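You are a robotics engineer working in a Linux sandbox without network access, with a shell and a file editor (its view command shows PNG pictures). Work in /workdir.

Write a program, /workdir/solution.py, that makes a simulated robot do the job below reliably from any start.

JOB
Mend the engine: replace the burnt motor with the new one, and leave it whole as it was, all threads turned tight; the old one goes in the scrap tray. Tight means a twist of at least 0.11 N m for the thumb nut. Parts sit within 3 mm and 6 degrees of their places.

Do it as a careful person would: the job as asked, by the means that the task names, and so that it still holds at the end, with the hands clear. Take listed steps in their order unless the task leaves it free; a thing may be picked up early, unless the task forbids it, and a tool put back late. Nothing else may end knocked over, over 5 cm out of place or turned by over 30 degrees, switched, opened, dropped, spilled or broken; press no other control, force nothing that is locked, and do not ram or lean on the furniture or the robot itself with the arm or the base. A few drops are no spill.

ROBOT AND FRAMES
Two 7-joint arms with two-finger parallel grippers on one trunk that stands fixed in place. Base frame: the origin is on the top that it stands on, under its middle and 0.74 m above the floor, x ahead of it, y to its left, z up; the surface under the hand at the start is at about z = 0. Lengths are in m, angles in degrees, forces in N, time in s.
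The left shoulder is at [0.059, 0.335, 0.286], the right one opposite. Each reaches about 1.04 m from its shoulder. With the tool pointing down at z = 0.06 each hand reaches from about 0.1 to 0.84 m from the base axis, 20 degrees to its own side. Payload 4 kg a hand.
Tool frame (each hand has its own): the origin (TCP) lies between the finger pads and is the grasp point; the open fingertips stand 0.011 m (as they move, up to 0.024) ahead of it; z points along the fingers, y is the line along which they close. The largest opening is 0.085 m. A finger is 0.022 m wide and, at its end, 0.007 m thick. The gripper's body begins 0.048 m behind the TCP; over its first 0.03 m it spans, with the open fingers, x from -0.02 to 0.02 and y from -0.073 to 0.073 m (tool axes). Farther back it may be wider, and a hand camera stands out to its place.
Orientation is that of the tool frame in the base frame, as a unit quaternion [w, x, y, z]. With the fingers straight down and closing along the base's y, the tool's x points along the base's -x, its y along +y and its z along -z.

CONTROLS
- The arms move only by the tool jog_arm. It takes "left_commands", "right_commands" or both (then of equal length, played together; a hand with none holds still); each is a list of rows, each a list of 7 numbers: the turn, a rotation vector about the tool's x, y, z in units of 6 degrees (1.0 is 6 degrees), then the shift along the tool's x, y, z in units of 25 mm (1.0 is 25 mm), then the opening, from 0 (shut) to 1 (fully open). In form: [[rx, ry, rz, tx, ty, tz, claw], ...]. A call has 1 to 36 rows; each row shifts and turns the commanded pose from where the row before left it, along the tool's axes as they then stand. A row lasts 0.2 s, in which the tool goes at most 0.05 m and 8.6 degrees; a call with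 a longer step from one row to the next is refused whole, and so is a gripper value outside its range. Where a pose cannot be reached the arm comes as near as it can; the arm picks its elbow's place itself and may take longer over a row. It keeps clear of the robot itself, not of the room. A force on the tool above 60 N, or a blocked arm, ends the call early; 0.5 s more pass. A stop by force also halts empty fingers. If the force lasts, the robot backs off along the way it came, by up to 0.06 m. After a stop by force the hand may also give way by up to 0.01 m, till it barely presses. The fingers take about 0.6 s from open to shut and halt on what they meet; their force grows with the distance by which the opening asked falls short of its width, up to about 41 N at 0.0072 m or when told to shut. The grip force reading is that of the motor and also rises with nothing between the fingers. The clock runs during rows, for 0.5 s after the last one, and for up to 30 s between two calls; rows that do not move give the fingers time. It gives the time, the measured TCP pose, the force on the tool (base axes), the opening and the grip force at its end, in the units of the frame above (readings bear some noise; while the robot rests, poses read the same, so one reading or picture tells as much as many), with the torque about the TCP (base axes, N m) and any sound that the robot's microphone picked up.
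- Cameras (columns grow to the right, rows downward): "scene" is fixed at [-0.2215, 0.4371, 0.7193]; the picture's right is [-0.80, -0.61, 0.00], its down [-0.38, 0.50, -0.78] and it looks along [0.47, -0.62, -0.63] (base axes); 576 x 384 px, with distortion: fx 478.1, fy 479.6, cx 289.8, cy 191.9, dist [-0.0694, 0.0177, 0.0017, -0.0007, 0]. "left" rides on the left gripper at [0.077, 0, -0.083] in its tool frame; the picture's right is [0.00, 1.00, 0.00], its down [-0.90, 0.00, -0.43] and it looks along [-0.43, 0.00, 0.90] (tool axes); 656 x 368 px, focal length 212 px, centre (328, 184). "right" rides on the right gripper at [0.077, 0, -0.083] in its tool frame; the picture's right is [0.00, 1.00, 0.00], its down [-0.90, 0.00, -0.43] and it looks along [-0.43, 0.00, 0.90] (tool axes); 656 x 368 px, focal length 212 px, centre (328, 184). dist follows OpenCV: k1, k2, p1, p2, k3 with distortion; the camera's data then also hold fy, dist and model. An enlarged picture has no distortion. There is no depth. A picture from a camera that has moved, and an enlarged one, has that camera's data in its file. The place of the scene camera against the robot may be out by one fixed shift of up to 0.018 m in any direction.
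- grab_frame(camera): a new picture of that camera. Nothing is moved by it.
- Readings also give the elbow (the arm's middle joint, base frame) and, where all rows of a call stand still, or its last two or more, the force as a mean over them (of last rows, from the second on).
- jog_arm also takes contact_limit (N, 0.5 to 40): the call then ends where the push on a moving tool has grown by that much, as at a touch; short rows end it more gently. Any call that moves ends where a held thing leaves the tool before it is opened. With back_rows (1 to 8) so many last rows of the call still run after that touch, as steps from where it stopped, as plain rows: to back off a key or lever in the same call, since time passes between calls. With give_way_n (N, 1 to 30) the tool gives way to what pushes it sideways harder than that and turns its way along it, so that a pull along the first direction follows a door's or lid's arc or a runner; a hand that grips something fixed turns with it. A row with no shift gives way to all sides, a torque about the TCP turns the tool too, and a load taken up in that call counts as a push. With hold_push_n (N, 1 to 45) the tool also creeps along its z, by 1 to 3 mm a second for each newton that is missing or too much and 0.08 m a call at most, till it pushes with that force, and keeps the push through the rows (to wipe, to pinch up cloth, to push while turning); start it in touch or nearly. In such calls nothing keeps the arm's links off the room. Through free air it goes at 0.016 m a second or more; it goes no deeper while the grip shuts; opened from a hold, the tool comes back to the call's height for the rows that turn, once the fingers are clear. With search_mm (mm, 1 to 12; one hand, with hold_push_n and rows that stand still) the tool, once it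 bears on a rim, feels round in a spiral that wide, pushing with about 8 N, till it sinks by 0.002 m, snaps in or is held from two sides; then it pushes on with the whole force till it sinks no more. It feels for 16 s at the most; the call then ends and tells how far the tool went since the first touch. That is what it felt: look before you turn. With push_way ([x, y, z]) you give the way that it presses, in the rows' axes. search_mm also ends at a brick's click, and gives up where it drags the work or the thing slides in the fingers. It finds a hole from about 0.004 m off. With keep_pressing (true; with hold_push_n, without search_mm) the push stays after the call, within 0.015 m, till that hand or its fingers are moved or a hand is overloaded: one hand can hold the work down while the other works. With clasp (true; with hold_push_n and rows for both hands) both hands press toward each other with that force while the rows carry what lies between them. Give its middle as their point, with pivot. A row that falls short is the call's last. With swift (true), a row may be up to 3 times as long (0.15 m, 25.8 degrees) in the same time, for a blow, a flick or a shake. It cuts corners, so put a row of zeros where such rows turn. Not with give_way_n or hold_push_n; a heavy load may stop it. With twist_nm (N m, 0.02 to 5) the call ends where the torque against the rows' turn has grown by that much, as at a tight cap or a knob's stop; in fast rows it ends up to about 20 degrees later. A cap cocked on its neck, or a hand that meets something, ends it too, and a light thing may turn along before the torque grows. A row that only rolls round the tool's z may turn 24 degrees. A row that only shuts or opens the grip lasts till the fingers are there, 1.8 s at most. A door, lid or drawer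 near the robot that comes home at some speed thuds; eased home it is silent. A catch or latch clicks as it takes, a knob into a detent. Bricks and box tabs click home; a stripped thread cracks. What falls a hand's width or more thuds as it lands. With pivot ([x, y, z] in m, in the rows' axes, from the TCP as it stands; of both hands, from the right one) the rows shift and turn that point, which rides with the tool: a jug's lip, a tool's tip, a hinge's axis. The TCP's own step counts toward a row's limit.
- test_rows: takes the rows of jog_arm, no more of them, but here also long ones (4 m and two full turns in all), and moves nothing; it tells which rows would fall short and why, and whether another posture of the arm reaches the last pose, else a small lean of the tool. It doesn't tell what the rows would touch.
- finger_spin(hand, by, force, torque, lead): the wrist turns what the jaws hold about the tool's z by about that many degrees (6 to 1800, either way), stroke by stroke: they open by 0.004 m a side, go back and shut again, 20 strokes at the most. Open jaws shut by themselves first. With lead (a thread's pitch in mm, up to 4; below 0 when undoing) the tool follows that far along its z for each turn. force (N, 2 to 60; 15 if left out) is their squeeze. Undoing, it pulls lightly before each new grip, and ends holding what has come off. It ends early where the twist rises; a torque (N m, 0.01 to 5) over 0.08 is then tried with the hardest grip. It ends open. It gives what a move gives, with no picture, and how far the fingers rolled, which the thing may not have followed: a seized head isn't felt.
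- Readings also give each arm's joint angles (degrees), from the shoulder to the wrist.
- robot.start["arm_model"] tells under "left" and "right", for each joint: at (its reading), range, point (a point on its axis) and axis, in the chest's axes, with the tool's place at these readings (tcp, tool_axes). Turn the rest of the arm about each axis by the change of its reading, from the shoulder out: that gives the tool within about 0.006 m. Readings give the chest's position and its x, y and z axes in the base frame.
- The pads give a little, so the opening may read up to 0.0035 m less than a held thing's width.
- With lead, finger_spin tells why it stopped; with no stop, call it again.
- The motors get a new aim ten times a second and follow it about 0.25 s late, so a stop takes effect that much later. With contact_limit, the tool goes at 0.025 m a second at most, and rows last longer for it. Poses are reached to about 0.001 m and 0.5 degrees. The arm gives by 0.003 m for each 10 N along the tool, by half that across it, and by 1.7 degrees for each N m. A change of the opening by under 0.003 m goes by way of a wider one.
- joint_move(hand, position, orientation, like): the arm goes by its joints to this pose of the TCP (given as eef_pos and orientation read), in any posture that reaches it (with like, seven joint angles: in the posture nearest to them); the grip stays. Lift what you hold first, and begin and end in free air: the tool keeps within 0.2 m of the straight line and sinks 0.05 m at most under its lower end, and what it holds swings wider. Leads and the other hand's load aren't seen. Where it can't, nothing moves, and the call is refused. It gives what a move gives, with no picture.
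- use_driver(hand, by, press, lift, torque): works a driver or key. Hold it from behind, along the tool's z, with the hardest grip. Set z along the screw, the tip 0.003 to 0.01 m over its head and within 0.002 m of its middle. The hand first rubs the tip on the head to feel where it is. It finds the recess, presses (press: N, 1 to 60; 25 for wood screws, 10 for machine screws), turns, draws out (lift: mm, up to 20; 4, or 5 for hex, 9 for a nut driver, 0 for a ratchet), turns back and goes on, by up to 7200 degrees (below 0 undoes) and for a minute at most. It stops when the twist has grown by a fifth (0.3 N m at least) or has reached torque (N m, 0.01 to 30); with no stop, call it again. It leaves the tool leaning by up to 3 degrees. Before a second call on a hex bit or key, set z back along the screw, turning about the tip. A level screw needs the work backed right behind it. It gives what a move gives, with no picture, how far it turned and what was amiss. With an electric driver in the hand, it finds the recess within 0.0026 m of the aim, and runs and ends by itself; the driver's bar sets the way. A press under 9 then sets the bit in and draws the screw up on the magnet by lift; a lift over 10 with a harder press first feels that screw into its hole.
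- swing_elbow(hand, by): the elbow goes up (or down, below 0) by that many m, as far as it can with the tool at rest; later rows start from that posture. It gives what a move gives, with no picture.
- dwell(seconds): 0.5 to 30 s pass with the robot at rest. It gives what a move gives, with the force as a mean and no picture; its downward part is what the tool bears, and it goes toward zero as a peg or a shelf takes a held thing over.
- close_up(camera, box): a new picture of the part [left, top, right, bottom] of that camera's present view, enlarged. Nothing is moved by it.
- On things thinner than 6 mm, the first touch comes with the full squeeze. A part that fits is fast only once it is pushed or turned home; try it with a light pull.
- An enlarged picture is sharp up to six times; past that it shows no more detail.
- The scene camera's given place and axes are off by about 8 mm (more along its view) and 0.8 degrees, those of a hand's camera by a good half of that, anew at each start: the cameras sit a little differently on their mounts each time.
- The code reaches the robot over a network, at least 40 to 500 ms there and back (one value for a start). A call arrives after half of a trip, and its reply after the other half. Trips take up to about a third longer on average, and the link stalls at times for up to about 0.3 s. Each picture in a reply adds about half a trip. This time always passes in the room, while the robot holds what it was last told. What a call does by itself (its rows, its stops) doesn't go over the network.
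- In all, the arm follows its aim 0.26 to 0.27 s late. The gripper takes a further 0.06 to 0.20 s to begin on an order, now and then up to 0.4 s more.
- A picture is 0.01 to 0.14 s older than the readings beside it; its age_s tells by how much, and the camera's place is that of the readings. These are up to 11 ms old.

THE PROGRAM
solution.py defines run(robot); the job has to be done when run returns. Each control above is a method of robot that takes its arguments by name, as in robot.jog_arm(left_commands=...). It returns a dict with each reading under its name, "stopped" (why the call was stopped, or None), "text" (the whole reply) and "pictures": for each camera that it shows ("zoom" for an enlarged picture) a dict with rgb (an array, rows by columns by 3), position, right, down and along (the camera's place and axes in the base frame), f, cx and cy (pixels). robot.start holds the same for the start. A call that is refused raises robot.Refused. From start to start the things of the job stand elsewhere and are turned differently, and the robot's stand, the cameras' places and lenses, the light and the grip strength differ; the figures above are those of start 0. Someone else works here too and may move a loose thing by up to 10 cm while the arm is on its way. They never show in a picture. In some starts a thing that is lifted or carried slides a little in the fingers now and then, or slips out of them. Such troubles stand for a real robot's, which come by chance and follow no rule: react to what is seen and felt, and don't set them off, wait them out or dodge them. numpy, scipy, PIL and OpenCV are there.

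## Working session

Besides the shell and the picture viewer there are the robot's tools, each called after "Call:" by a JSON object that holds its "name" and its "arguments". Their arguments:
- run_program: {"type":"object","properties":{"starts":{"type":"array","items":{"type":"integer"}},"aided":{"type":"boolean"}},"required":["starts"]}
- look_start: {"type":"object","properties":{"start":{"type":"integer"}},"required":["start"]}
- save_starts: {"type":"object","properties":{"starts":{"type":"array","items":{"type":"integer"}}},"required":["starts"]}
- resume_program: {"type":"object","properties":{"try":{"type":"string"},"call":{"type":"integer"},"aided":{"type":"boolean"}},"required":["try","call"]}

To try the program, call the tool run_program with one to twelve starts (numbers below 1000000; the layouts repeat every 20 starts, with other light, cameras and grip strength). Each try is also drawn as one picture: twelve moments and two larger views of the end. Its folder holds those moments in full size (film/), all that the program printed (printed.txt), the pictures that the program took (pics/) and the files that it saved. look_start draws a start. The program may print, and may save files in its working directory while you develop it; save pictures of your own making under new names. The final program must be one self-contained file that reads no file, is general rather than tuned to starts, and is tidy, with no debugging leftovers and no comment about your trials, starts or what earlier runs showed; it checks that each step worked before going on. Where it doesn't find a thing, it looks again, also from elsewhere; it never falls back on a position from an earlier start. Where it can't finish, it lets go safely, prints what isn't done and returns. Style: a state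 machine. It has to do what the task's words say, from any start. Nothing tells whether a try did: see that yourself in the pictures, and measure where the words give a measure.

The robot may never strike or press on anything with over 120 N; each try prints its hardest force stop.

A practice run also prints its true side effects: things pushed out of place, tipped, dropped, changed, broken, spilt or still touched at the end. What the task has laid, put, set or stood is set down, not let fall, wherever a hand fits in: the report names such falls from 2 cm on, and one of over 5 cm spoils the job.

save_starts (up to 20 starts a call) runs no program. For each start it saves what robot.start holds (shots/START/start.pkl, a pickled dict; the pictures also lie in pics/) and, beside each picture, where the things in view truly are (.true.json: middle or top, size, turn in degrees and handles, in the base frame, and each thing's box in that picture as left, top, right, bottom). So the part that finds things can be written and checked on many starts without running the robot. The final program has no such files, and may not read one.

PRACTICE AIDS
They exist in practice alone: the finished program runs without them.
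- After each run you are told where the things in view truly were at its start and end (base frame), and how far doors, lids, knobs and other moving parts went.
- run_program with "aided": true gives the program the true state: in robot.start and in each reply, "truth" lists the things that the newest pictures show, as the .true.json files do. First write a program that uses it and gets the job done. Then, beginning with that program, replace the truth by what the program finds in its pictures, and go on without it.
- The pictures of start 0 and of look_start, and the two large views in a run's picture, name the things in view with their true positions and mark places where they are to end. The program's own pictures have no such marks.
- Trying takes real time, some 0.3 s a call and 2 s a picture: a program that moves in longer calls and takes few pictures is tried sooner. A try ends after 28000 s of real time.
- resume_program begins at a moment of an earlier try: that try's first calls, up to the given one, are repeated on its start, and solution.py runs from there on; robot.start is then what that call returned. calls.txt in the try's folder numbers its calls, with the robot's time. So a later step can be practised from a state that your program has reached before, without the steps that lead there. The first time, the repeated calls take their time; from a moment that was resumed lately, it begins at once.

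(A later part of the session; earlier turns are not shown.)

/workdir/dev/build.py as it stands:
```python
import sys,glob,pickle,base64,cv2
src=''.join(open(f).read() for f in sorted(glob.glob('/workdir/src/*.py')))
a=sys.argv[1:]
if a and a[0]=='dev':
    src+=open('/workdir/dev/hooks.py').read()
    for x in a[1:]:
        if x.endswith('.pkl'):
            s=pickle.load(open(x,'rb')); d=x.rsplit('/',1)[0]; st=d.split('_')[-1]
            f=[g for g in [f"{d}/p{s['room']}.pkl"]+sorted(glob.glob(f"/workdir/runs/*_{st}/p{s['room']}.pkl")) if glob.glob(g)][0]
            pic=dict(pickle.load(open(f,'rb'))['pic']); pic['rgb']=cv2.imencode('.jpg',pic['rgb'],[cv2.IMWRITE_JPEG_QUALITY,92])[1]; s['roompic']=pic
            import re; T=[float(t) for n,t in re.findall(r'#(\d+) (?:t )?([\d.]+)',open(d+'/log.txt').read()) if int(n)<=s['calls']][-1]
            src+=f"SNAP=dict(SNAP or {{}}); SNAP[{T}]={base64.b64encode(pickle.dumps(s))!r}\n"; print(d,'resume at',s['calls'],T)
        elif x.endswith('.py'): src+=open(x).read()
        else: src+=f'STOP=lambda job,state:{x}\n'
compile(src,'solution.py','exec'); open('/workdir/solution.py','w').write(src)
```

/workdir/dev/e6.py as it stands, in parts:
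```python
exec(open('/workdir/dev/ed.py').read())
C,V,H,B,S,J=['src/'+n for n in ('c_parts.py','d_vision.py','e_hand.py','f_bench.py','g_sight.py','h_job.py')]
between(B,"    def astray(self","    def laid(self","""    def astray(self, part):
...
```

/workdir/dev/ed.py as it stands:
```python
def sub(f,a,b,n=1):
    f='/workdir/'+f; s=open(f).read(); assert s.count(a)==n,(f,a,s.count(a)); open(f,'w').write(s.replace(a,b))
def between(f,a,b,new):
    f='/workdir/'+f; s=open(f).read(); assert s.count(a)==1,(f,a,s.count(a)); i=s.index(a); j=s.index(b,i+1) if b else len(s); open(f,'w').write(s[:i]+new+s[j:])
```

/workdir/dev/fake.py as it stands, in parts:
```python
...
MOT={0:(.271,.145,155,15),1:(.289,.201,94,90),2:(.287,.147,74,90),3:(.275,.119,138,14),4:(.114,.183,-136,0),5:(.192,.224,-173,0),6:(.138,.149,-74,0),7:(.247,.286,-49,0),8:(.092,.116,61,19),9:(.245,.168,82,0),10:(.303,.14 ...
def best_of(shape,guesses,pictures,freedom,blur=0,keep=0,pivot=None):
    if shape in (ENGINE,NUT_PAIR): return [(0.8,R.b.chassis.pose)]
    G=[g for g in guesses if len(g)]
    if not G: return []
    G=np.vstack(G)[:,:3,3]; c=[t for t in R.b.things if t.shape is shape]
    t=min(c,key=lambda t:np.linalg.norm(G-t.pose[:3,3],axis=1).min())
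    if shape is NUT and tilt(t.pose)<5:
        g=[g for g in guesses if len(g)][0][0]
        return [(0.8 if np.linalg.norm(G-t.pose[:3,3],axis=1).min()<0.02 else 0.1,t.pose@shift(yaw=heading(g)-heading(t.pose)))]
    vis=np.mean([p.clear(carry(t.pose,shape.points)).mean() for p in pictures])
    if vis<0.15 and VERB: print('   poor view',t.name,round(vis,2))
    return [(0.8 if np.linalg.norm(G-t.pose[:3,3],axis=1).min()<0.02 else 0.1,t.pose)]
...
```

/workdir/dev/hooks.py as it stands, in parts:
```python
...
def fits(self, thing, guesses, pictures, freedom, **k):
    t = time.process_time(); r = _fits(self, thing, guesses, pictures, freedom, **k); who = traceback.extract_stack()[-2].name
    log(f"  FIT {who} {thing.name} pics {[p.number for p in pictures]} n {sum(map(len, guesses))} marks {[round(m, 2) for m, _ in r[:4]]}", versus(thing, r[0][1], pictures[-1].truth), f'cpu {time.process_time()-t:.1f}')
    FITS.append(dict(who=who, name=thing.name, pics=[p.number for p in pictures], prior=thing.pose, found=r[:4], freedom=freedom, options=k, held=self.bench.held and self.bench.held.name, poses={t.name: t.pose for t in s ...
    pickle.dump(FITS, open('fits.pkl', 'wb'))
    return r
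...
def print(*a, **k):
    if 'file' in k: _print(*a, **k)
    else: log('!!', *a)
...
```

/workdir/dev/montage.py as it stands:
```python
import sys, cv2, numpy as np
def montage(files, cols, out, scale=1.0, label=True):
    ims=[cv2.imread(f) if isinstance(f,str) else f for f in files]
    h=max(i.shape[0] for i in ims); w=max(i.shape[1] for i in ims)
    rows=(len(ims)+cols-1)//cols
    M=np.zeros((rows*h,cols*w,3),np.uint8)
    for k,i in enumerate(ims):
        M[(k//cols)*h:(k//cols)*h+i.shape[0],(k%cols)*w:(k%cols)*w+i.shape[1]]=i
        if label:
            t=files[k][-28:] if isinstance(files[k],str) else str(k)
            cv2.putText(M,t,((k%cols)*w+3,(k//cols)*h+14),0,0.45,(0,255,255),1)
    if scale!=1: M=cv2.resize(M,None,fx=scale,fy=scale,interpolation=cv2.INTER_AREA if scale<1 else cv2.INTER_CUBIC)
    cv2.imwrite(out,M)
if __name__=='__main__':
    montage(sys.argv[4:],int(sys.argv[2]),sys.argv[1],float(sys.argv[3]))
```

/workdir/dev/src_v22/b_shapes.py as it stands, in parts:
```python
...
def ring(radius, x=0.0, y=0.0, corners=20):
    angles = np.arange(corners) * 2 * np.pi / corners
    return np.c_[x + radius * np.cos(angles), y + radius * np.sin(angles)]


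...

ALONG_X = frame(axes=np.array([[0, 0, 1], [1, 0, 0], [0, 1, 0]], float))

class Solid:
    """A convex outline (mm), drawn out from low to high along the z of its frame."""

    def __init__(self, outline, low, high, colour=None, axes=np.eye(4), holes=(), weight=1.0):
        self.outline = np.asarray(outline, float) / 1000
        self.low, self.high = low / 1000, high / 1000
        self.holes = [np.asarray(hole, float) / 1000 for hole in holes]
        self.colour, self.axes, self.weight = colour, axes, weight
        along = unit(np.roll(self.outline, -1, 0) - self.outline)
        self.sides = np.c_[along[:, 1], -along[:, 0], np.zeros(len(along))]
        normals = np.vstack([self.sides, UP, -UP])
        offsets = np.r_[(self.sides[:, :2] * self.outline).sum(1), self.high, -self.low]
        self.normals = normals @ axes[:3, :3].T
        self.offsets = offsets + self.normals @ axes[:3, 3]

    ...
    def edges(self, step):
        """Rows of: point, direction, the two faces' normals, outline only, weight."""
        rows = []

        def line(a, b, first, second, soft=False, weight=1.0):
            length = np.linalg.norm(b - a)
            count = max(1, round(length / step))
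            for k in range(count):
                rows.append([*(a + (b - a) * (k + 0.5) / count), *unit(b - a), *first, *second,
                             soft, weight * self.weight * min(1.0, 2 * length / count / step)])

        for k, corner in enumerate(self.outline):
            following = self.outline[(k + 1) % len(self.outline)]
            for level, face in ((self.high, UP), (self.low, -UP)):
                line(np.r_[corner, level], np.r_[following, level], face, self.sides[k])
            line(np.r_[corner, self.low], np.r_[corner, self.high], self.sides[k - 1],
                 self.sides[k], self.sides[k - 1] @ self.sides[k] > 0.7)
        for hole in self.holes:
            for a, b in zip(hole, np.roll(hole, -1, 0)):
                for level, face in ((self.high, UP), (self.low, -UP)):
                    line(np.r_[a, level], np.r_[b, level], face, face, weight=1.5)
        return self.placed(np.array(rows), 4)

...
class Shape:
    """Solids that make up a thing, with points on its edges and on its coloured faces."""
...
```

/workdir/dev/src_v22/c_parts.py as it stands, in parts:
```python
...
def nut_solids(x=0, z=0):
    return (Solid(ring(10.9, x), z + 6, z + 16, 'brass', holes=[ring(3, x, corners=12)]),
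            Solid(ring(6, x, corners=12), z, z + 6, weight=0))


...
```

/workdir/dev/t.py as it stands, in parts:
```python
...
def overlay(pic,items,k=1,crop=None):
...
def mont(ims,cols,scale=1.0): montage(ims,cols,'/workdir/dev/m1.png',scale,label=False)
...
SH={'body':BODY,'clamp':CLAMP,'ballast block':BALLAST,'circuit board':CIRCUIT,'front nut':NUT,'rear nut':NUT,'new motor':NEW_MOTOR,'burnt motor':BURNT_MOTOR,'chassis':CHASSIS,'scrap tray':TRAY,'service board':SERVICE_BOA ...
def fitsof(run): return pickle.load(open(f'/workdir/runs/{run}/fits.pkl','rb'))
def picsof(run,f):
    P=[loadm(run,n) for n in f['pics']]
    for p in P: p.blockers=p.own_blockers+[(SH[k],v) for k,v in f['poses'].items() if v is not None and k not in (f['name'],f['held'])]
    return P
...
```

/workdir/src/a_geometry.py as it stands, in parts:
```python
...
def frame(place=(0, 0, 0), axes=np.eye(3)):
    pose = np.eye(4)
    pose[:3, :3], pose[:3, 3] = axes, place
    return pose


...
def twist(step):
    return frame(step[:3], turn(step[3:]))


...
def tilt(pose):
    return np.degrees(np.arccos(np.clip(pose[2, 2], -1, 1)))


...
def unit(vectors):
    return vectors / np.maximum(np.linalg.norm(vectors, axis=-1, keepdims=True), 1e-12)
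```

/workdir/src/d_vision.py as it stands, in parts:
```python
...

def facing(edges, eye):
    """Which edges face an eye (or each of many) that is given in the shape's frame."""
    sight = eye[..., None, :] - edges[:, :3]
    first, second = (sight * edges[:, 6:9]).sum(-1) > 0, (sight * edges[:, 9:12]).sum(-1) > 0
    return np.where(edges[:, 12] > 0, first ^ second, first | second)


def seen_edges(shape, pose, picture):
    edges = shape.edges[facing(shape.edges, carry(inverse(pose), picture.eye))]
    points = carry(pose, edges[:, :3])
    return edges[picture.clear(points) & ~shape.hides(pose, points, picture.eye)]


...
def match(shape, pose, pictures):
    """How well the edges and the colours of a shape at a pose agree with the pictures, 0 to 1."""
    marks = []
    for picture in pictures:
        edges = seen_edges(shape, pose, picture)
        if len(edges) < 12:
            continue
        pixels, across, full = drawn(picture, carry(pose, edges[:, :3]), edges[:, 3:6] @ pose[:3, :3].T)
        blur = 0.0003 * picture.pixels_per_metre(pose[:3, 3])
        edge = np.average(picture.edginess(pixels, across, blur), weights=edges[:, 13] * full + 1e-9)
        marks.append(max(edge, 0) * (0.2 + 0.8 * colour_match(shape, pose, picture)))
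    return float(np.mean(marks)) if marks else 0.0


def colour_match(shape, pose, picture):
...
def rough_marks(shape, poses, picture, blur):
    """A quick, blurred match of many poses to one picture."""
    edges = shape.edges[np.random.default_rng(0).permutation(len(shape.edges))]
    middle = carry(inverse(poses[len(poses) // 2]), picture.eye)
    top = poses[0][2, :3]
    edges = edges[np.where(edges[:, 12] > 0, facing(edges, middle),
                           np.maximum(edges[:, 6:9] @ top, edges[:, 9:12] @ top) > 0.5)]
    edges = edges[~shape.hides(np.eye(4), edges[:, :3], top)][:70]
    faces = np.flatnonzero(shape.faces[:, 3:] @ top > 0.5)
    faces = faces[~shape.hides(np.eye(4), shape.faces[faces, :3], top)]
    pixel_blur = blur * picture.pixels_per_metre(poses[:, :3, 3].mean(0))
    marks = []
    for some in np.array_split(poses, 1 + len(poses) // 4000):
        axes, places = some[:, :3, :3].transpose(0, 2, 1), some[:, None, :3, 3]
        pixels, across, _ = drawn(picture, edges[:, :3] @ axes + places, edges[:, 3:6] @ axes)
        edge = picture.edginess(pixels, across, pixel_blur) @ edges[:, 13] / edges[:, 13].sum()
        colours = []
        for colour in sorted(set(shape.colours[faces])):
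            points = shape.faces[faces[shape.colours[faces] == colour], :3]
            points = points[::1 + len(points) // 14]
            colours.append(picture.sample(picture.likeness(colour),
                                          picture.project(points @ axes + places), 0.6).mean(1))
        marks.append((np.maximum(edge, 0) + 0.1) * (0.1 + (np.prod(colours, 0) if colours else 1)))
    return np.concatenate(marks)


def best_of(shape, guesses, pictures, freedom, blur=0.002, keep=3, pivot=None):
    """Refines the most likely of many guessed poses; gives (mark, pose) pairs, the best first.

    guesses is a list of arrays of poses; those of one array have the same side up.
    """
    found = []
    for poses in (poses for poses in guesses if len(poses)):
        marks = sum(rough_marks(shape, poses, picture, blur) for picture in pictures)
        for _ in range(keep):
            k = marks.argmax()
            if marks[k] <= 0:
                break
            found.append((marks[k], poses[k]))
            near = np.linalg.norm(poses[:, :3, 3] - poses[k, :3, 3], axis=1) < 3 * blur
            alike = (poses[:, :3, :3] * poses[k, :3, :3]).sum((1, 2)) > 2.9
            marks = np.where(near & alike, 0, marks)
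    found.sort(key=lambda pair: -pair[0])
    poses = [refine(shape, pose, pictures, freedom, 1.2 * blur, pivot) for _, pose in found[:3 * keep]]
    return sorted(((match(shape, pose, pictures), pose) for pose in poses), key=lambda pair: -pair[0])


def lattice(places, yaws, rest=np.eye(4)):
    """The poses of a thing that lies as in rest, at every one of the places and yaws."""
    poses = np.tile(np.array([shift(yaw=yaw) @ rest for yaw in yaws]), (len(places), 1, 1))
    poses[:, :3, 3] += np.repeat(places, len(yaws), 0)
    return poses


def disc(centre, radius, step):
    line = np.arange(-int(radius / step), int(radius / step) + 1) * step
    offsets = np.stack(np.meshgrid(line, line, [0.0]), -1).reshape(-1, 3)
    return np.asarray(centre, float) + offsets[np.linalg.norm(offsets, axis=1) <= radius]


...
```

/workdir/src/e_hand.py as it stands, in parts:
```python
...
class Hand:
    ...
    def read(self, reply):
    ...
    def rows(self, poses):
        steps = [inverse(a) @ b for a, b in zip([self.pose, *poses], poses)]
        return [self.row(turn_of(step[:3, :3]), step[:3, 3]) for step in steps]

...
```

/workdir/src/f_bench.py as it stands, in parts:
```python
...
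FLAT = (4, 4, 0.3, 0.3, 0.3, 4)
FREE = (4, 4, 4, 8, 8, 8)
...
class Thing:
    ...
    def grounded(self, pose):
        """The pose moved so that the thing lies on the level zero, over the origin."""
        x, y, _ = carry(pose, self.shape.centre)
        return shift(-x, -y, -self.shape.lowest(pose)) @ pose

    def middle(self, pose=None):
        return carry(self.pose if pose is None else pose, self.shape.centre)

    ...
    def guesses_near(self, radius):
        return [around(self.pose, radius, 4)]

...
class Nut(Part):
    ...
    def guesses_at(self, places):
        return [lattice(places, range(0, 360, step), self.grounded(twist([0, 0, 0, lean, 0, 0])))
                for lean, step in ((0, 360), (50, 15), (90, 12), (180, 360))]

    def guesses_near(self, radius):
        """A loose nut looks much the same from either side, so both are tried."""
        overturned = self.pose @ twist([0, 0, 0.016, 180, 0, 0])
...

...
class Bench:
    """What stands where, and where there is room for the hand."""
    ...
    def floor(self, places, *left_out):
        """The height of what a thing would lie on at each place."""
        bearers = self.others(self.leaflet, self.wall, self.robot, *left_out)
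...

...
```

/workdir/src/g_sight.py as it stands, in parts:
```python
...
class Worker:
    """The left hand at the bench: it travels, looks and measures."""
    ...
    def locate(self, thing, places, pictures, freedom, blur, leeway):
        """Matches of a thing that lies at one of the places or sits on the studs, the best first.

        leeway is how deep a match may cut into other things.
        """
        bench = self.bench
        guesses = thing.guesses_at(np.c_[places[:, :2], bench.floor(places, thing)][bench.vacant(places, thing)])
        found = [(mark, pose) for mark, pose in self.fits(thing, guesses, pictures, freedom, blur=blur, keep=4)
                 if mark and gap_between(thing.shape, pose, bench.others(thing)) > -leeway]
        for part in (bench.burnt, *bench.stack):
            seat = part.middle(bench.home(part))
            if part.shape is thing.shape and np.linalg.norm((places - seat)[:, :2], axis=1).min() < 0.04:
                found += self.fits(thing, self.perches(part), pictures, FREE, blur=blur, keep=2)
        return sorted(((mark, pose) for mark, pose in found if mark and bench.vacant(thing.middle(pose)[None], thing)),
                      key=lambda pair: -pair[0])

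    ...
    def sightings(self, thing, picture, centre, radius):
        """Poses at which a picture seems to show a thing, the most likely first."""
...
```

```bash
cd /workdir && cat > dev/x.py <<'EOF'
exec(open('/workdir/dev/t.py').read())
exec(''.join(open(f).read() for f in sorted(glob.glob('/workdir/src/[e-g]_*.py'))))
import os
wt,rad=float(sys.argv[1]),float(sys.argv[2])
NUT=Shape(Solid(ring(10.9), 6, 16, 'brass', holes=[ring(3, corners=12)]), Solid(ring(rad, corners=16), 0, 6, weight=wt), step=0.002); SH['front nut']=SH['rear nut']=NUT
nut=Bench(None).nuts[0]; nut.turns=0; rows=[]; studs=[]
for run in sorted(os.listdir('/workdir/runs')):
    if run[:3] not in ('017','021','022') or not os.path.exists(f'/workdir/runs/{run}/fits.pkl'): continue
    for f in fitsof(run):
        if f['who']!='confirm' or 'nut' not in f['name'] or f['prior'] is None or f['found'][0][0]<0.3: continue
        P=picsof(run,f); nut.pose=f['prior']; c=nut.middle()
        if f['prior'][2,3]>0.06: studs.append(match(NUT,f['found'][0][1],P)); continue
        a,b=[best_of(NUT,[g],P,FLAT,keep=2) for g in nut.guesses_near(0.018)]
        rows.append((a[0][0]-b[0][0],a[0][0],run[9:],f['pics'][0],round(tilt(nut.pose))))
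rows.sort(); print(wt,rad,len(rows),[(round(r[0],2),round(r[1],2),*r[2:]) for r in rows[:11]])
print('  diff',np.percentile([r[0] for r in rows],[25,50,75]),'marks',np.percentile([r[1] for r in rows],[10,50]),'studs',np.percentile(studs,[0,10,50]))
run='022_start53'
for n in (82,92):
    f=[f for f in fitsof(run) if f['pics'][-1]==n][0]
    W=Worker.__new__(Worker); W.bench=b=Bench(None)
    for t in b.things: t.pose=f['poses'][t.name]
    th=b.nuts[0]; P=picsof(run,f); c=np.array([.227,.09,.02])
    r=[(match(NUT,p,P),p) for p in W.sightings(th,P[0],np.array([.25,.135,0]),0.2)] if n==82 else W.locate(th,disc(c,0.015,0.003),P,FREE,0.002,0.008)
    print('  ',n,[(round(m,2),((th.middle(p)-c)*1000).round().tolist(),round(tilt(p))) for m,p in r[:6]])
EOF
(OMP_NUM_THREADS=1 python3 dev/x.py 0 6; OMP_NUM_THREADS=1 python3 dev/x.py 1 6) > dev/o1.txt & (OMP_NUM_THREADS=1 python3 dev/x.py 1 6.5; OMP_NUM_THREADS=1 python3 dev/x.py 1 7) > dev/o2.txt; wait; cat dev/o1.txt dev/o2.txt | sed 's/np.float64//g'
```

```text
0.0 6.0 114 [(-0.26, 0.44, '55', 493, 0), (-0.25, 0.52, '55', 587, 0), (-0.23, 0.6, '55', 499, 0), (-0.18, 0.49, '55', 574, 0), (-0.15, 0.55, '55', 480, 90), (-0.12, 0.5, '55', 476, 90), (-0.05, 0.69, '61', 806, 0), (-0.04, 0.7, '61', 167, 0), (-0.03, 0.68, '43', 548, 0), (-0.03, 0.68, '5', 213, 90), (-0.02, 0.78, '43', 481, 0)]
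  diff [0.042  0.0925 0.1109] marks [0.6651 0.7764] studs [0.4562 0.5442 0.6019]
   82 [(0.38, [-3.0, 3.0, -3.0], 180), (0.3, [1.0, 19.0, -0.0], 90), (0.23, [13.0, 9.0, -0.0], 90)]
   92 [(0.36, [1.0, 1.0, -1.0], 88), (0.31, [-4.0, 2.0, -2.0], 91), (0.3, [-4.0, 1.0, -4.0], 57), (0.28, [2.0, -2.0, 2.0], 86), (0.28, [-2.0, 1.0, -0.0], 170), (0.2, [-2.0, 0.0, -6.0], 9)]
1.0 6.0 114 [(-0.3, 0.34, '55', 476, 90), (-0.17, 0.52, '55', 587, 0), (-0.16, 0.44, '55', 493, 0), (-0.11, 0.49, '55', 574, 0), (-0.11, 0.6, '55', 499, 0), (-0.08, 0.5, '55', 459, 178), (-0.05, 0.55, '55', 480, 90), (0.01, 0.68, '5', 194, 180), (0.07, 0.56, '55', 709, 90), (0.1, 0.56, '5', 208, 90), (0.11, 0.64, '55', 696, 180)]
  diff [0.229  0.2841 0.2986] marks [0.6453 0.7741] studs [0.4482 0.5398 0.5997]
   82 [(0.37, [0.0, -1.0, -3.0], 180), (0.24, [1.0, 19.0, -0.0], 90), (0.22, [12.0, 9.0, -0.0], 90)]
   92 [(0.32, [2.0, 2.0, 1.0], 86), (0.3, [-2.0, 2.0, 2.0], 100), (0.3, [-4.0, 1.0, -4.0], 58), (0.3, [-4.0, 1.0, -1.0], 99), (0.24, [-1.0, 3.0, -2.0], 55), (0.2, [2.0, 3.0, 0.0], 80)]
1.0 6.5 114 [(-0.32, 0.33, '55', 476, 90), (-0.24, 0.44, '55', 493, 0), (-0.22, 0.52, '55', 587, 0), (-0.18, 0.49, '55', 574, 0), (-0.18, 0.6, '55', 499, 0), (-0.1, 0.55, '55', 480, 90), (-0.08, 0.51, '55', 459, 178), (0.1, 0.59, '55', 709, 90), (0.13, 0.59, '5', 208, 90), (0.13, 0.68, '5', 213, 90), (0.14, 0.81, '5', 194, 180)]
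  diff [0.2385 0.2901 0.3088] marks [0.6588 0.7752] studs [0.4517 0.5361 0.5987]
   82 [(0.37, [0.0, -1.0, -3.0], 180), (0.29, [14.0, 15.0, 15.0], 90), (0.23, [12.0, 9.0, -3.0], 180)]
   92 [(0.32, [-4.0, 1.0, -1.0], 98), (0.31, [2.0, 2.0, 2.0], 85), (0.31, [-2.0, 2.0, 2.0], 100), (0.31, [-4.0, 1.0, -4.0], 56), (0.26, [-2.0, 3.0, -1.0], 58), (0.21, [-2.0, 2.0, -1.0], 173)]
1.0 7.0 114 [(-0.33, 0.31, '55', 476, 90), (-0.27, 0.44, '55', 493, 0), (-0.23, 0.52, '55', 587, 0), (-0.21, 0.6, '55', 499, 0), (-0.2, 0.49, '55', 574, 0), (-0.12, 0.55, '55', 480, 90), (-0.06, 0.54, '55', 459, 178), (0.11, 0.78, '5', 194, 180), (0.14, 0.68, '5', 213, 90), (0.14, 0.61, '5', 208, 90), (0.14, 0.64, '55', 709, 90)]
  diff [0.238  0.2907 0.3089] marks [0.6588 0.7752] studs [0.4505 0.5403 0.5998]
   82 [(0.35, [1.0, 1.0, -1.0], 50), (0.2, [13.0, 9.0, -3.0], 180), (0.18, [1.0, 20.0, -1.0], 50)]
   92 [(0.33, [2.0, 2.0, 2.0], 85), (0.32, [-2.0, 2.0, 2.0], 101), (0.31, [-4.0, 1.0, -4.0], 57), (0.3, [-3.0, 1.0, 1.0], 101), (0.24, [-2.0, 2.0, -1.0], 171), (0.21, [0.0, 4.0, -3.0], 49)]
```

```bash
cd /workdir && python3 - <<'EOF'
exec(open('/workdir/dev/ed.py').read())
sub('src/c_parts.py',"Solid(ring(6, x, corners=12), z, z + 6, weight=0))","Solid(ring(7, x, corners=16), z, z + 6))")
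sub('src/f_bench.py',"(50, 15)","(56, 15)")
EOF
cat > dev/x.py <<'EOF'
exec(open('/workdir/dev/t.py').read())
exec(''.join(open(f).read() for f in sorted(glob.glob('/workdir/src/[e-g]_*.py'))))
run='022_start53'
f=[f for f in fitsof(run) if f['pics'][-1]==92][0]
W=Worker.__new__(Worker); W.bench=b=Bench(None)
for t in b.things: t.pose=f['poses'][t.name]
th=b.nuts[0]; P=picsof(run,f); c=np.array([.227,.09,.02])
r=W.locate(th,disc(c,0.015,0.003),P,FREE,0.002,0.008)
ims=[]
for m,p in r[:3]:
    print(round(m,2),(th.middle(p)*1000).round(1),round(tilt(p)),p[:3,2],[(round(match(NUT,p,[q]),2),round(colour_match(NUT,p,q),2)) for q in P])
    ims+=[overlay(q,[(NUT,p)],2,(330,330)) for q in P]
mont(ims,3)
EOF
python3 dev/x.py
```

```text
0.33 [228.7  92.   21.8] 85 [-0.9955 -0.031   0.0894] [(0.34, 1.0), (0.33, 0.95)]
0.32 [225.   92.1  21.9] 101 [ 0.9666 -0.1786 -0.1838] [(0.29, 0.95), (0.35, 0.92)]
0.31 [224.1  91.2  18. ] 70 [ 0.9425 -0.0026  0.3343] [(0.33, 0.98), (0.28, 0.94)]
```

View /workdir/dev/m1.png

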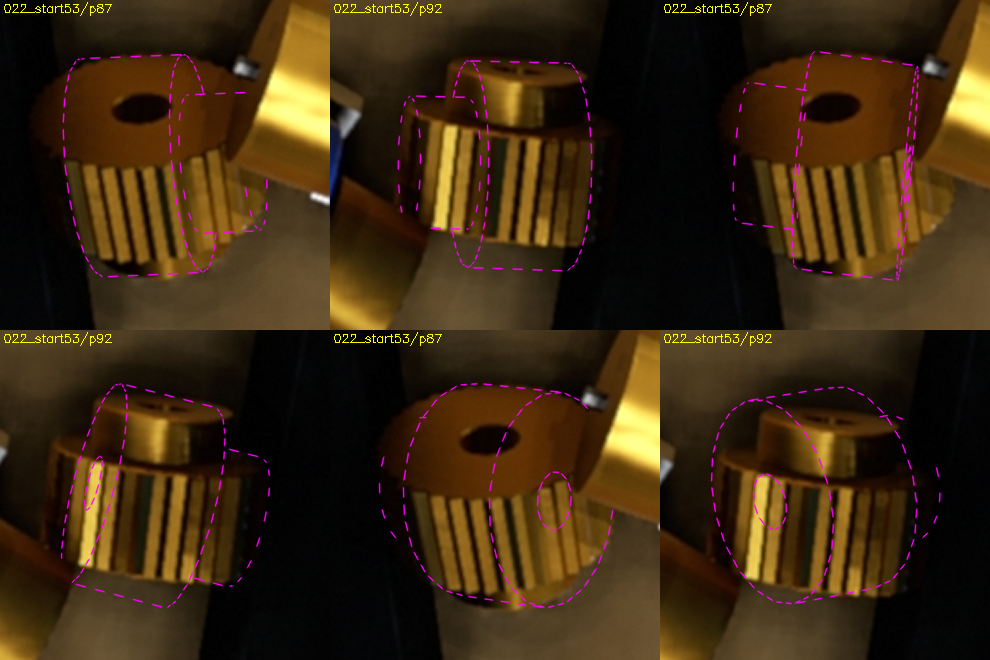

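```bash
cd /workdir && cat > dev/x.py <<'EOF'
exec(open('/workdir/dev/t.py').read())
exec(''.join(open(f).read() for f in sorted(glob.glob('/workdir/src/[e-g]_*.py'))))
run='022_start53'
f=[f for f in fitsof(run) if f['pics'][-1]==92][0]
W=Worker.__new__(Worker); W.bench=b=Bench(None)
for t in b.things: t.pose=f['poses'][t.name]
th=b.nuts[0]; P=picsof(run,f); c=np.array([.227,.09,.02])
pl=disc(c,0.015,0.003); pl[:,2]=b.floor(pl,th); print(np.unique(pl[:,2].round(3)))
for lean in (56,74,90):
  out=[]
  for yaw in range(0,360,30):
    G=lattice(pl,[yaw-10,yaw,yaw+10],th.grounded(twist([0,0,0,lean,0,0])))
    rm=sum(rough_marks(NUT,G,p,0.002) for p in P).max()
    r=best_of(NUT,[G],P,FREE,0.002,1)
    out.append(f'{yaw}:{rm:.2f}/{r[0][0]:.2f}')
    if r[0][0]>0.4: best=r[0]; out[-1]+=str((th.middle(best[1])*1000).round())+str(round(tilt(best[1])))
  print(lean,*out)
mont([overlay(q,[(NUT,best[1])],2,(330,330)) for q in P],2)
EOF
python3 dev/x.py
```

```text
[0.009 0.016 0.021 0.024 0.029 0.036]
56 0:0.77/0.12 30:0.95/0.12 60:0.82/0.21 90:0.79/0.31 120:0.84/0.23 150:0.58/0.20 180:0.74/0.23 210:0.64/0.17 240:0.78/0.16 270:0.80/0.19 300:0.67/0.33 330:0.63/0.19
74 0:0.72/0.12 30:0.72/0.06 60:0.93/0.24 90:0.91/0.34 120:0.93/0.11 150:0.94/0.14 180:0.90/0.30 210:0.60/0.08 240:0.80/0.20 270:0.90/0.30 300:0.65/0.11 330:0.54/0.08
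90 0:0.64/0.09 30:0.60/0.07 60:0.86/0.23 90:1.01/0.24 120:0.82/0.29 150:0.55/0.06 180:0.65/0.34 210:0.62/0.11 240:0.61/0.12 270:0.79/0.29 300:0.82/0.22 330:0.53/0.05Traceback (most recent call last):
  File "/workdir/dev/x.py", line 18, in <module>
    mont([overlay(q,[(NUT,best[1])],2,(330,330)) for q in P],2)
                          ^^^^
NameError: name 'best' is not defined. Did you mean: 'Rest'?
```

```bash
cd /workdir && cat >> dev/x.py <<'EOF'
EOF
python3 - <<'EOF'
s=open('/workdir/dev/x.py').read(); s=s[:s.index('for lean in')]+'''
ims=[]
for lean,yaw in ((74,180),(90,180),(74,170)):
    G=lattice(disc((.227,.09,.009),0.003,0.001),[yaw],th.grounded(twist([0,0,0,lean,0,0])))
    m,p=best_of(NUT,[G],P,FREE,0.001,3)[0]
    print(round(m,2),(th.middle(p)*1000).round(1),round(tilt(p)),p[:3,2],[(round(match(NUT,p,[q]),2),round(colour_match(NUT,p,q),2)) for q in P],[round(rough_marks(NUT,p[None],q,0.002)[0],2) for q in P])
    ims+=[overlay(q,[(NUT,p)],2,(330,330)) for q in P]
mont(ims,3)
'''
open('/workdir/dev/x.py','w').write(s)
EOF
python3 dev/x.py
```

```text
[0.009 0.016 0.021 0.024 0.029 0.036]
0.36 [226.   90.2  20.2] 73 [0.0624 0.9528 0.2972] [(0.46, 0.92), (0.25, 0.78)] [np.float64(0.47), np.float64(0.22)]
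0.36 [226.   90.2  20.2] 73 [0.0609 0.955  0.2902] [(0.47, 0.92), (0.26, 0.78)] [np.float64(0.47), np.float64(0.22)]
0.3 [225.9  90.2  20. ] 72 [0.079  0.9473 0.3103] [(0.39, 0.92), (0.2, 0.81)] [np.float64(0.48), np.float64(0.21)]
```

View /workdir/dev/m1.png

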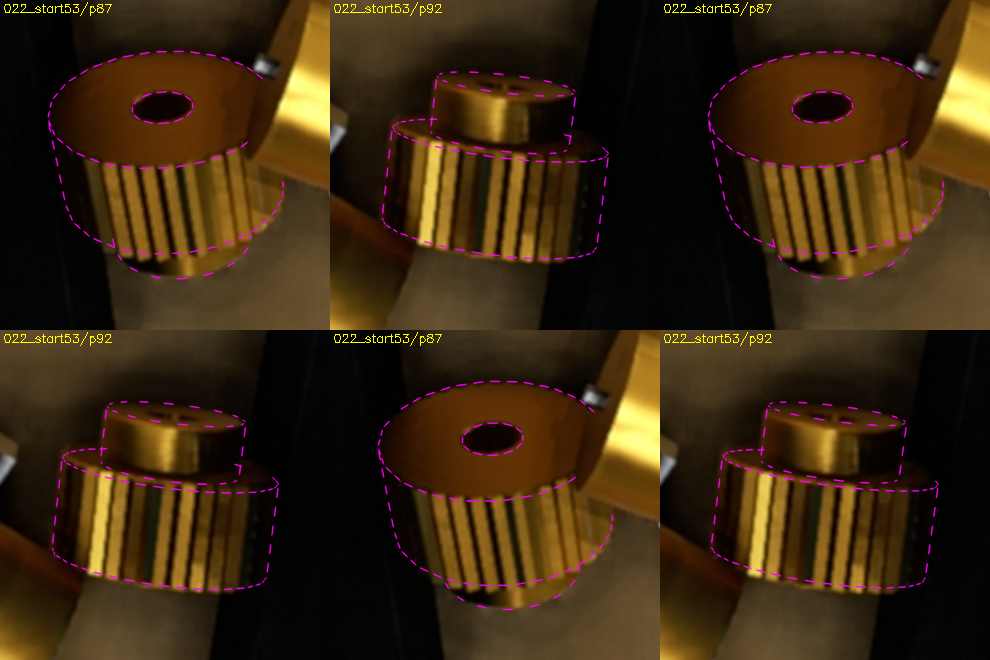

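```bash
cd /workdir && python3 - <<'EOF'
exec(open('/workdir/dev/ed.py').read())
S,C,V,B,G=['src/'+f for f in ('b_shapes.py','c_parts.py','d_vision.py','f_bench.py','g_sight.py')]
sub(S,"ALONG_X = frame","SHARP, OUTLINE, KNURL = range(3)    # kinds of edges: a corner, a round side's outline, fine ribs\nALONG_X = frame")
sub(S,"holes=(), weight=1.0):","holes=(), weight=1.0, knurled=False):")
sub(S,"self.colour, self.axes, self.weight = colour, axes, weight","self.colour, self.axes, self.weight, self.knurled = colour, axes, weight, knurled")
sub(S,"the two faces' normals, outline only, weight.","the two faces' normals, kind, weight.")
sub(S,"second, soft=False, weight=1.0):","second, kind=SHARP, weight=1.0):")
sub(S,"                             soft, weight * self","                             kind, weight * self")
sub(S,"""            line(np.r_[corner, self.low], np.r_[corner, self.high], self.sides[k - 1],
                 self.sides[k], self.sides[k - 1] @ self.sides[k] > 0.7)
""","""            upright = np.r_[corner, self.low], np.r_[corner, self.high], self.sides[k - 1], self.sides[k]
            line(*upright, OUTLINE if self.sides[k - 1] @ self.sides[k] > 0.7 else SHARP)
            if self.knurled:
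                line(*upright, KNURL)
""")
sub(C,"holes=[ring(3, x, corners=12)]),","holes=[ring(3, x, corners=12)], knurled=True),")
between(V,"def facing(edges, eye):","def seen_edges",'''def facing(edges, eye):
    """Which edges face an eye that is given in the shape's frame."""
    sight, kinds = unit(eye - edges[:, :3]), edges[:, 12]
    first, second = (sight * edges[:, 6:9]).sum(1), (sight * edges[:, 9:12]).sum(1)
    return np.select([kinds == OUTLINE, kinds == KNURL], [first * second < 0, first + second > 1.4],
                     np.maximum(first, second) > 0)


''')
sub(V,"""            edges = seen_edges(shape, pose, picture)
            if not len(edges):
                continue
            points""","""            edges = seen_edges(shape, pose, picture)
            edges = edges[edges[:, 12] != KNURL]
            if not len(edges):
                continue
            points""")
sub(V,"np.where(edges[:, 12] > 0, facing(edges, middle),","np.where(edges[:, 12] != SHARP, facing(edges, middle),")
sub(V,"keep=3, pivot=None):","keep=3, tries=None, pivot=None):")
sub(V,"""    guesses is a list of arrays of poses; those of one array have the same side up.
""","""    guesses is a list of arrays of poses; those of one array have the same side up.  Of each
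    array so many are kept, and of all that are kept so many are tried.
""")
sub(V,"found[:3 * keep]]","found[:tries or 3 * keep]]")
sub(B,"""        return [lattice(places, range(0, 360, step), self.grounded(twist([0, 0, 0, lean, 0, 0])))
                for lean, step in ((0, 360), (56, 15), (90, 12), (180, 360))]
""","""        ways = [(0, 0), (180, 0), *product((60, 90), range(0, 360, 30))]
        return [lattice(places, [yaw], self.grounded(twist([0, 0, 0, lean, 0, 0]))) for lean, yaw in ways]
""")
sub(G,"""        found = [(mark, pose) for mark, pose in self.fits(thing, guesses, pictures, freedom, blur=blur, keep=4)
""","""        found = [(mark, pose) for mark, pose in self.fits(thing, guesses, pictures, freedom, blur=blur, keep=4, tries=60)
""")
EOF
sed -i 's/def best_of(shape,guesses,pictures,freedom,blur=0,keep=0,pivot=None)/def best_of(shape,guesses,pictures,freedom,blur=0,keep=0,tries=0,pivot=None)/' dev/fake.py
cat > dev/x.py <<'EOF'
exec(open('/workdir/dev/t.py').read())
exec(''.join(open(f).read() for f in sorted(glob.glob('/workdir/src/[e-g]_*.py'))))
import os
nut=Bench(None).nuts[0]; nut.turns=0; rows=[]; studs=[]
for run in sorted(os.listdir('/workdir/runs')):
    if run[:3] not in ('017','021','022') or not os.path.exists(f'/workdir/runs/{run}/fits.pkl'): continue
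    for f in fitsof(run):
        if f['who']!='confirm' or 'nut' not in f['name'] or f['prior'] is None or f['found'][0][0]<0.3: continue
        P=picsof(run,f); nut.pose=f['prior']; c=nut.middle()
        if f['prior'][2,3]>0.06: studs.append(match(NUT,f['found'][0][1],P)); continue
        a,b=[best_of(NUT,[g],P,FLAT,keep=2) for g in nut.guesses_near(0.018)]
        rows.append((a[0][0]-b[0][0],a[0][0],run[9:],f['pics'][0],round(tilt(nut.pose))))
rows.sort(); print(len(rows),[(round(r[0],2),round(r[1],2),*r[2:]) for r in rows[:11]])
print('  diff',np.percentile([r[0] for r in rows],[25,50,75]),'marks',np.percentile([r[1] for r in rows],[10,50]),'studs',np.percentile(studs,[0,10,50]))
run='022_start53'
for n in (82,92):
    f=[f for f in fitsof(run) if f['pics'][-1]==n][0]
    W=Worker.__new__(Worker); W.bench=b=Bench(None)
    for t in b.things: t.pose=f['poses'][t.name]
    th=b.nuts[0]; P=picsof(run,f); c=np.array([.227,.09,.02]); t=time.time()
    r=[(match(NUT,p,P),p) for p in W.sightings(th,P[0],np.array([.25,.135,0]),0.2)] if n==82 else W.locate(th,disc(c,0.015,0.003),P,FREE,0.002,0.008)
    print('  ',n,round(time.time()-t,1),[(round(m,2),((th.middle(p)-c)*1000).round().tolist(),round(tilt(p)),p[:2,2].round(1).tolist()) for m,p in r[:6]])
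EOF
OMP_NUM_THREADS=1 python3 dev/x.py | sed 's/np.float64//g'
```

```text
114 [(-0.28, 0.36, '55', 476, 90), (-0.27, 0.44, '55', 493, 0), (-0.23, 0.52, '55', 587, 0), (-0.21, 0.6, '55', 499, 0), (-0.2, 0.49, '55', 574, 0), (-0.12, 0.55, '55', 480, 90), (-0.03, 0.49, '55', 459, 178), (0.11, 0.78, '5', 194, 180), (0.14, 0.68, '5', 213, 90), (0.14, 0.61, '5', 208, 90), (0.14, 0.64, '55', 709, 90)]
  diff [0.238  0.2907 0.3089] marks [0.6588 0.7752] studs [0.4505 0.5403 0.5998]
   82 3.3 [(0.38, [15.0, 18.0, 21.0], 60, [-0.8, 0.4]), (0.34, [-1.0, 0.0, -1.0], 60, [-0.0, 0.9]), (0.31, [12.0, 16.0, -0.0], 90, [0.5, 0.9]), (0.25, [-113.0, -88.0, -1.0], 60, [-0.9, 0.0]), (0.17, [-10.0, 6.0, -0.0], 90, [1.0, 0.0])]
   92 3.2 [(0.46, [-1.0, 0.0, 0.0], 73, [0.1, 1.0]), (0.3, [1.0, 3.0, -1.0], 94, [0.0, -1.0]), (0.25, [-0.0, 1.0, 3.0], 61, [0.2, 0.9]), (0.24, [-2.0, 2.0, -1.0], 72, [0.9, -0.1]), (0.24, [-2.0, 2.0, -1.0], 171, [-0.1, -0.1]), (0.24, [-2.0, 3.0, -1.0], 47, [0.6, -0.5])]
```

```bash
cd /workdir && ls runs/022_start53/s77.pkl runs/022_start40/s825.pkl runs/022_start55/s443.pkl runs/022_start55/s737.pkl && python3 dev/build.py dev "$(cat dev/tidy.txt) and ROBOT.last['time_s']<1100" runs/022_start53/s77.pkl runs/022_start40/s825.pkl runs/022_start55/s443.pkl runs/022_start55/s737.pkl; (OMP_NUM_THREADS=1 python3 dev/fake.py 13 17 "(12,'front',-0.1,0.06,30,(90,0,0))" > dev/o1.txt 2>&1; cat dev/o1.txt)
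```

```text
runs/022_start40/s825.pkl
runs/022_start53/s77.pkl
runs/022_start55/s443.pkl
runs/022_start55/s737.pkl
runs/022_start53 resume at 77 165.1
runs/022_start40 resume at 825 1569.3
runs/022_start55 resume at 443 945.0
runs/022_start55 resume at 737 1612.0
13 robot 723 cpu 24 pics 76 hits set() [] True FIN:new MEA:new PIC:new FIT:new MEA:new
17 robot 759 cpu 29 pics 83 hits set() [] True FIN:new PIC:new MAK:new MEA:new PIC:new LAY:new PIC:new FIT:new MEA:new
   dropped gap 0.002
LAY_ASIDE, front nut: the hand did not get there (left the tool)
(12,'front',-0.1,0.06,30,(90,0,0)) robot 771 cpu 26 pics 83 hits set() [] True UNS:fro DROP LAY:fro REC:fro FIN:fro PIC:fro LAY:fro PIC:fro LAY:fro PIC:fro FIT:fro SCR:fro TIG:fro MEA:fro
```

Call:
{"name": "resume_program", "arguments": {"try": "022_start53", "call": 77, "aided": true}}

```text
start 53: the program ran to its end; ended at 425 s after 208 calls; force stops 0; side effects: none; picture: runs/028_start53/film.png
truly, at the start (base frame, m): new motor middle [0.267, 0.09, 0.019], turned 154.0 degrees; engine body middle [0.18, 0.052, 0.085], turned -90.0 degrees; thumb nut middle [0.18, 0.067, 0.114], turned -90.0 degrees; thumb nut middle [0.18, -0.029, 0.114], turned -90.0 degrees; scrap tray inside top [0.18, -0.13, 0.013], turned -90.0 degrees; engine leaflet middle [0.463, 0.074, 0.133], turned -74.0 degrees; scrap tray middle [0.18, -0.13, 0.019], turned -90.0 degrees; engine chassis middle [0.18, 0.05, 0.062], turned -90.0 degrees; service board middle [0.18, 0.05, 0.011], turned -90.0 degrees
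truly, at the end (base frame, m): new motor middle [0.326, 0.502, 0.013], turned -90.0 degrees; engine body middle [0.18, 0.051, 0.085], turned -90.0 degrees; thumb nut middle [0.18, 0.066, 0.114], turned -90.0 degrees; thumb nut middle [0.467, 0.383, 0.008], turned 12.0 degrees; scrap tray inside top [0.18, -0.13, 0.013], turned -90.0 degrees; engine leaflet middle [0.463, 0.074, 0.133], turned -74.0 degrees; blue plug middle [0.426, -0.509, 0.007], turned -90.0 degrees; blue plug middle [0.426, -0.455, 0.007], turned -90.0 degrees; purple plug middle [0.426, -0.561, 0.007], turned -90.0 degrees; blue lead middle [0.301, -0.482, 0.003]; purple plug middle [0.426, -0.615, 0.007], turned -90.0 degrees; purple lead middle [0.301, -0.588, 0.003]; green plug middle [0.426, -0.667, 0.007], turned -90.0 degrees; green lead middle [0.301, -0.694, 0.003]; green plug middle [0.426, -0.721, 0.007], turned -90.0 degrees
```

```bash
cd /workdir && ls && ls dev && cp -r src dev/src_v28 && wc -l src/*.py && cat dev/tidy.txt && cat dev/build.py
```

```text
dev
pics
runs
shots
solution.py
src
start0
a4.py
bodycmp.py
brief.py
build.py
cols.pkl
colshow.py
colstat.py
drops.py
e1.py
e2.py
e3.py
e4.py
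e5.py
e6.py
e7.py
e8.py
e9.py
ed.py
fake.py
held.py
heldtest.py
heldtest2.py
heldtest3.py
hooks.py
leaf.py
leafw.py
lg.sh
lib0.py
lib1.py
m1.png
m2.png
montage.py
mounts.pkl
o1.txt
o2.txt
one.py
ortho.py
refit.py
seat2.py
seatstat.py
snap.py
src_v15
src_v18
src_v19
src_v22
t.py
t1.py
t2.py
t3.py
t4.py
tidy.txt
v.py
x.py
x1.py
x2.py
   99 src/a_geometry.py
  168 src/b_shapes.py
   90 src/c_parts.py
  286 src/d_vision.py
  168 src/e_hand.py
  393 src/f_bench.py
  263 src/g_sight.py
  458 src/h_job.py
 1925 total
state is State.PLAN and not job.bench.held and not job.bench.burnt.fallen and all(p.pose is not None and not job.bench.astray(p) for p in job.bench.stack[1:])
import sys,glob,pickle,base64,cv2
src=''.join(open(f).read() for f in sorted(glob.glob('/workdir/src/*.py')))
a=sys.argv[1:]
if a and a[0]=='dev':
    src+=open('/workdir/dev/hooks.py').read()
    for x in a[1:]:
        if x.endswith('.pkl'):
            s=pickle.load(open(x,'rb')); d=x.rsplit('/',1)[0]; st=d.split('_')[-1]
            f=[g for g in [f"{d}/p{s['room']}.pkl"]+sorted(glob.glob(f"/workdir/runs/*_{st}/p{s['room']}.pkl")) if glob.glob(g)][0]
            pic=dict(pickle.load(open(f,'rb'))['pic']); pic['rgb']=cv2.imencode('.jpg',pic['rgb'],[cv2.IMWRITE_JPEG_QUALITY,92])[1]; s['roompic']=pic
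            import re; T=[float(t) for n,t in re.findall(r'#(\d+) (?:t )?([\d.]+)',open(d+'/log.txt').read()) if int(n)<=s['calls']][-1]
            src+=f"SNAP=dict(SNAP or {{}}); SNAP[{T}]={base64.b64encode(pickle.dumps(s))!r}\n"; print(d,'resume at',s['calls'],T)
        elif x.endswith('.py'): src+=open(x).read()
        else: src+=f'STOP=lambda job,state:{x}\n'
compile(src,'solution.py','exec'); open('/workdir/solution.py','w').write(src)
```

Call:
{"name": "resume_program", "arguments": {"try": "022_start40", "call": 825, "aided": true}}

```text
start 40: the program ran to its end; ended at 3085 s after 1174 calls; force stops 0; side effects: none; picture: runs/029_start40/film.png
truly, at the start (base frame, m): new motor middle [0.271, 0.145, 0.018], turned 155.0 degrees; engine body middle [0.18, 0.052, 0.085], turned -90.0 degrees; thumb nut middle [0.18, 0.067, 0.114], turned -90.0 degrees; thumb nut middle [0.18, -0.029, 0.114], turned -90.0 degrees; scrap tray inside top [0.18, -0.13, 0.013], turned -90.0 degrees; engine leaflet middle [0.442, -0.003, 0.133], turned -84.0 degrees; scrap tray middle [0.18, -0.13, 0.019], turned -90.0 degrees; engine chassis middle [0.18, 0.05, 0.062], turned -90.0 degrees; service board middle [0.18, 0.05, 0.011], turned -90.0 degrees
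truly, at the end (base frame, m): engine body middle [0.177, 0.053, 0.085], turned -90.0 degrees; thumb nut middle [0.177, 0.069, 0.114], turned 118.0 degrees; thumb nut middle [0.214, 0.14, 0.02], turned -38.0 degrees; burnt motor middle [0.181, -0.132, 0.026], turned -90.0 degrees; scrap tray inside top [0.18, -0.131, 0.013], turned -90.0 degrees; scrap tray middle [0.18, -0.131, 0.019], turned -90.0 degrees; engine chassis middle [0.177, 0.052, 0.062], turned -90.0 degrees; service board middle [0.18, 0.049, 0.011], turned -90.0 degrees; engine leaflet middle [0.442, -0.003, 0.133], turned -84.0 degrees; blue plug middle [0.426, -0.509, 0.007], turned -90.0 degrees; blue plug middle [0.426, -0.455, 0.007], turned -90.0 degrees; purple plug middle [0.426, -0.561, 0.007], turned -90.0 degrees; blue lead middle [0.301, -0.482, 0.003]; purple plug middle [0.426, -0.615, 0.007], turned -90.0 degrees; purple lead middle [0.301, -0.588, 0.003]; green plug middle [0.426, -0.667, 0.007], turned -90.0 degrees
truly, parts that move: door lever turns from 0 (shut) to 40 (open) degrees: -0 at the start, -0 to -0 on the way, -0 at the end
```

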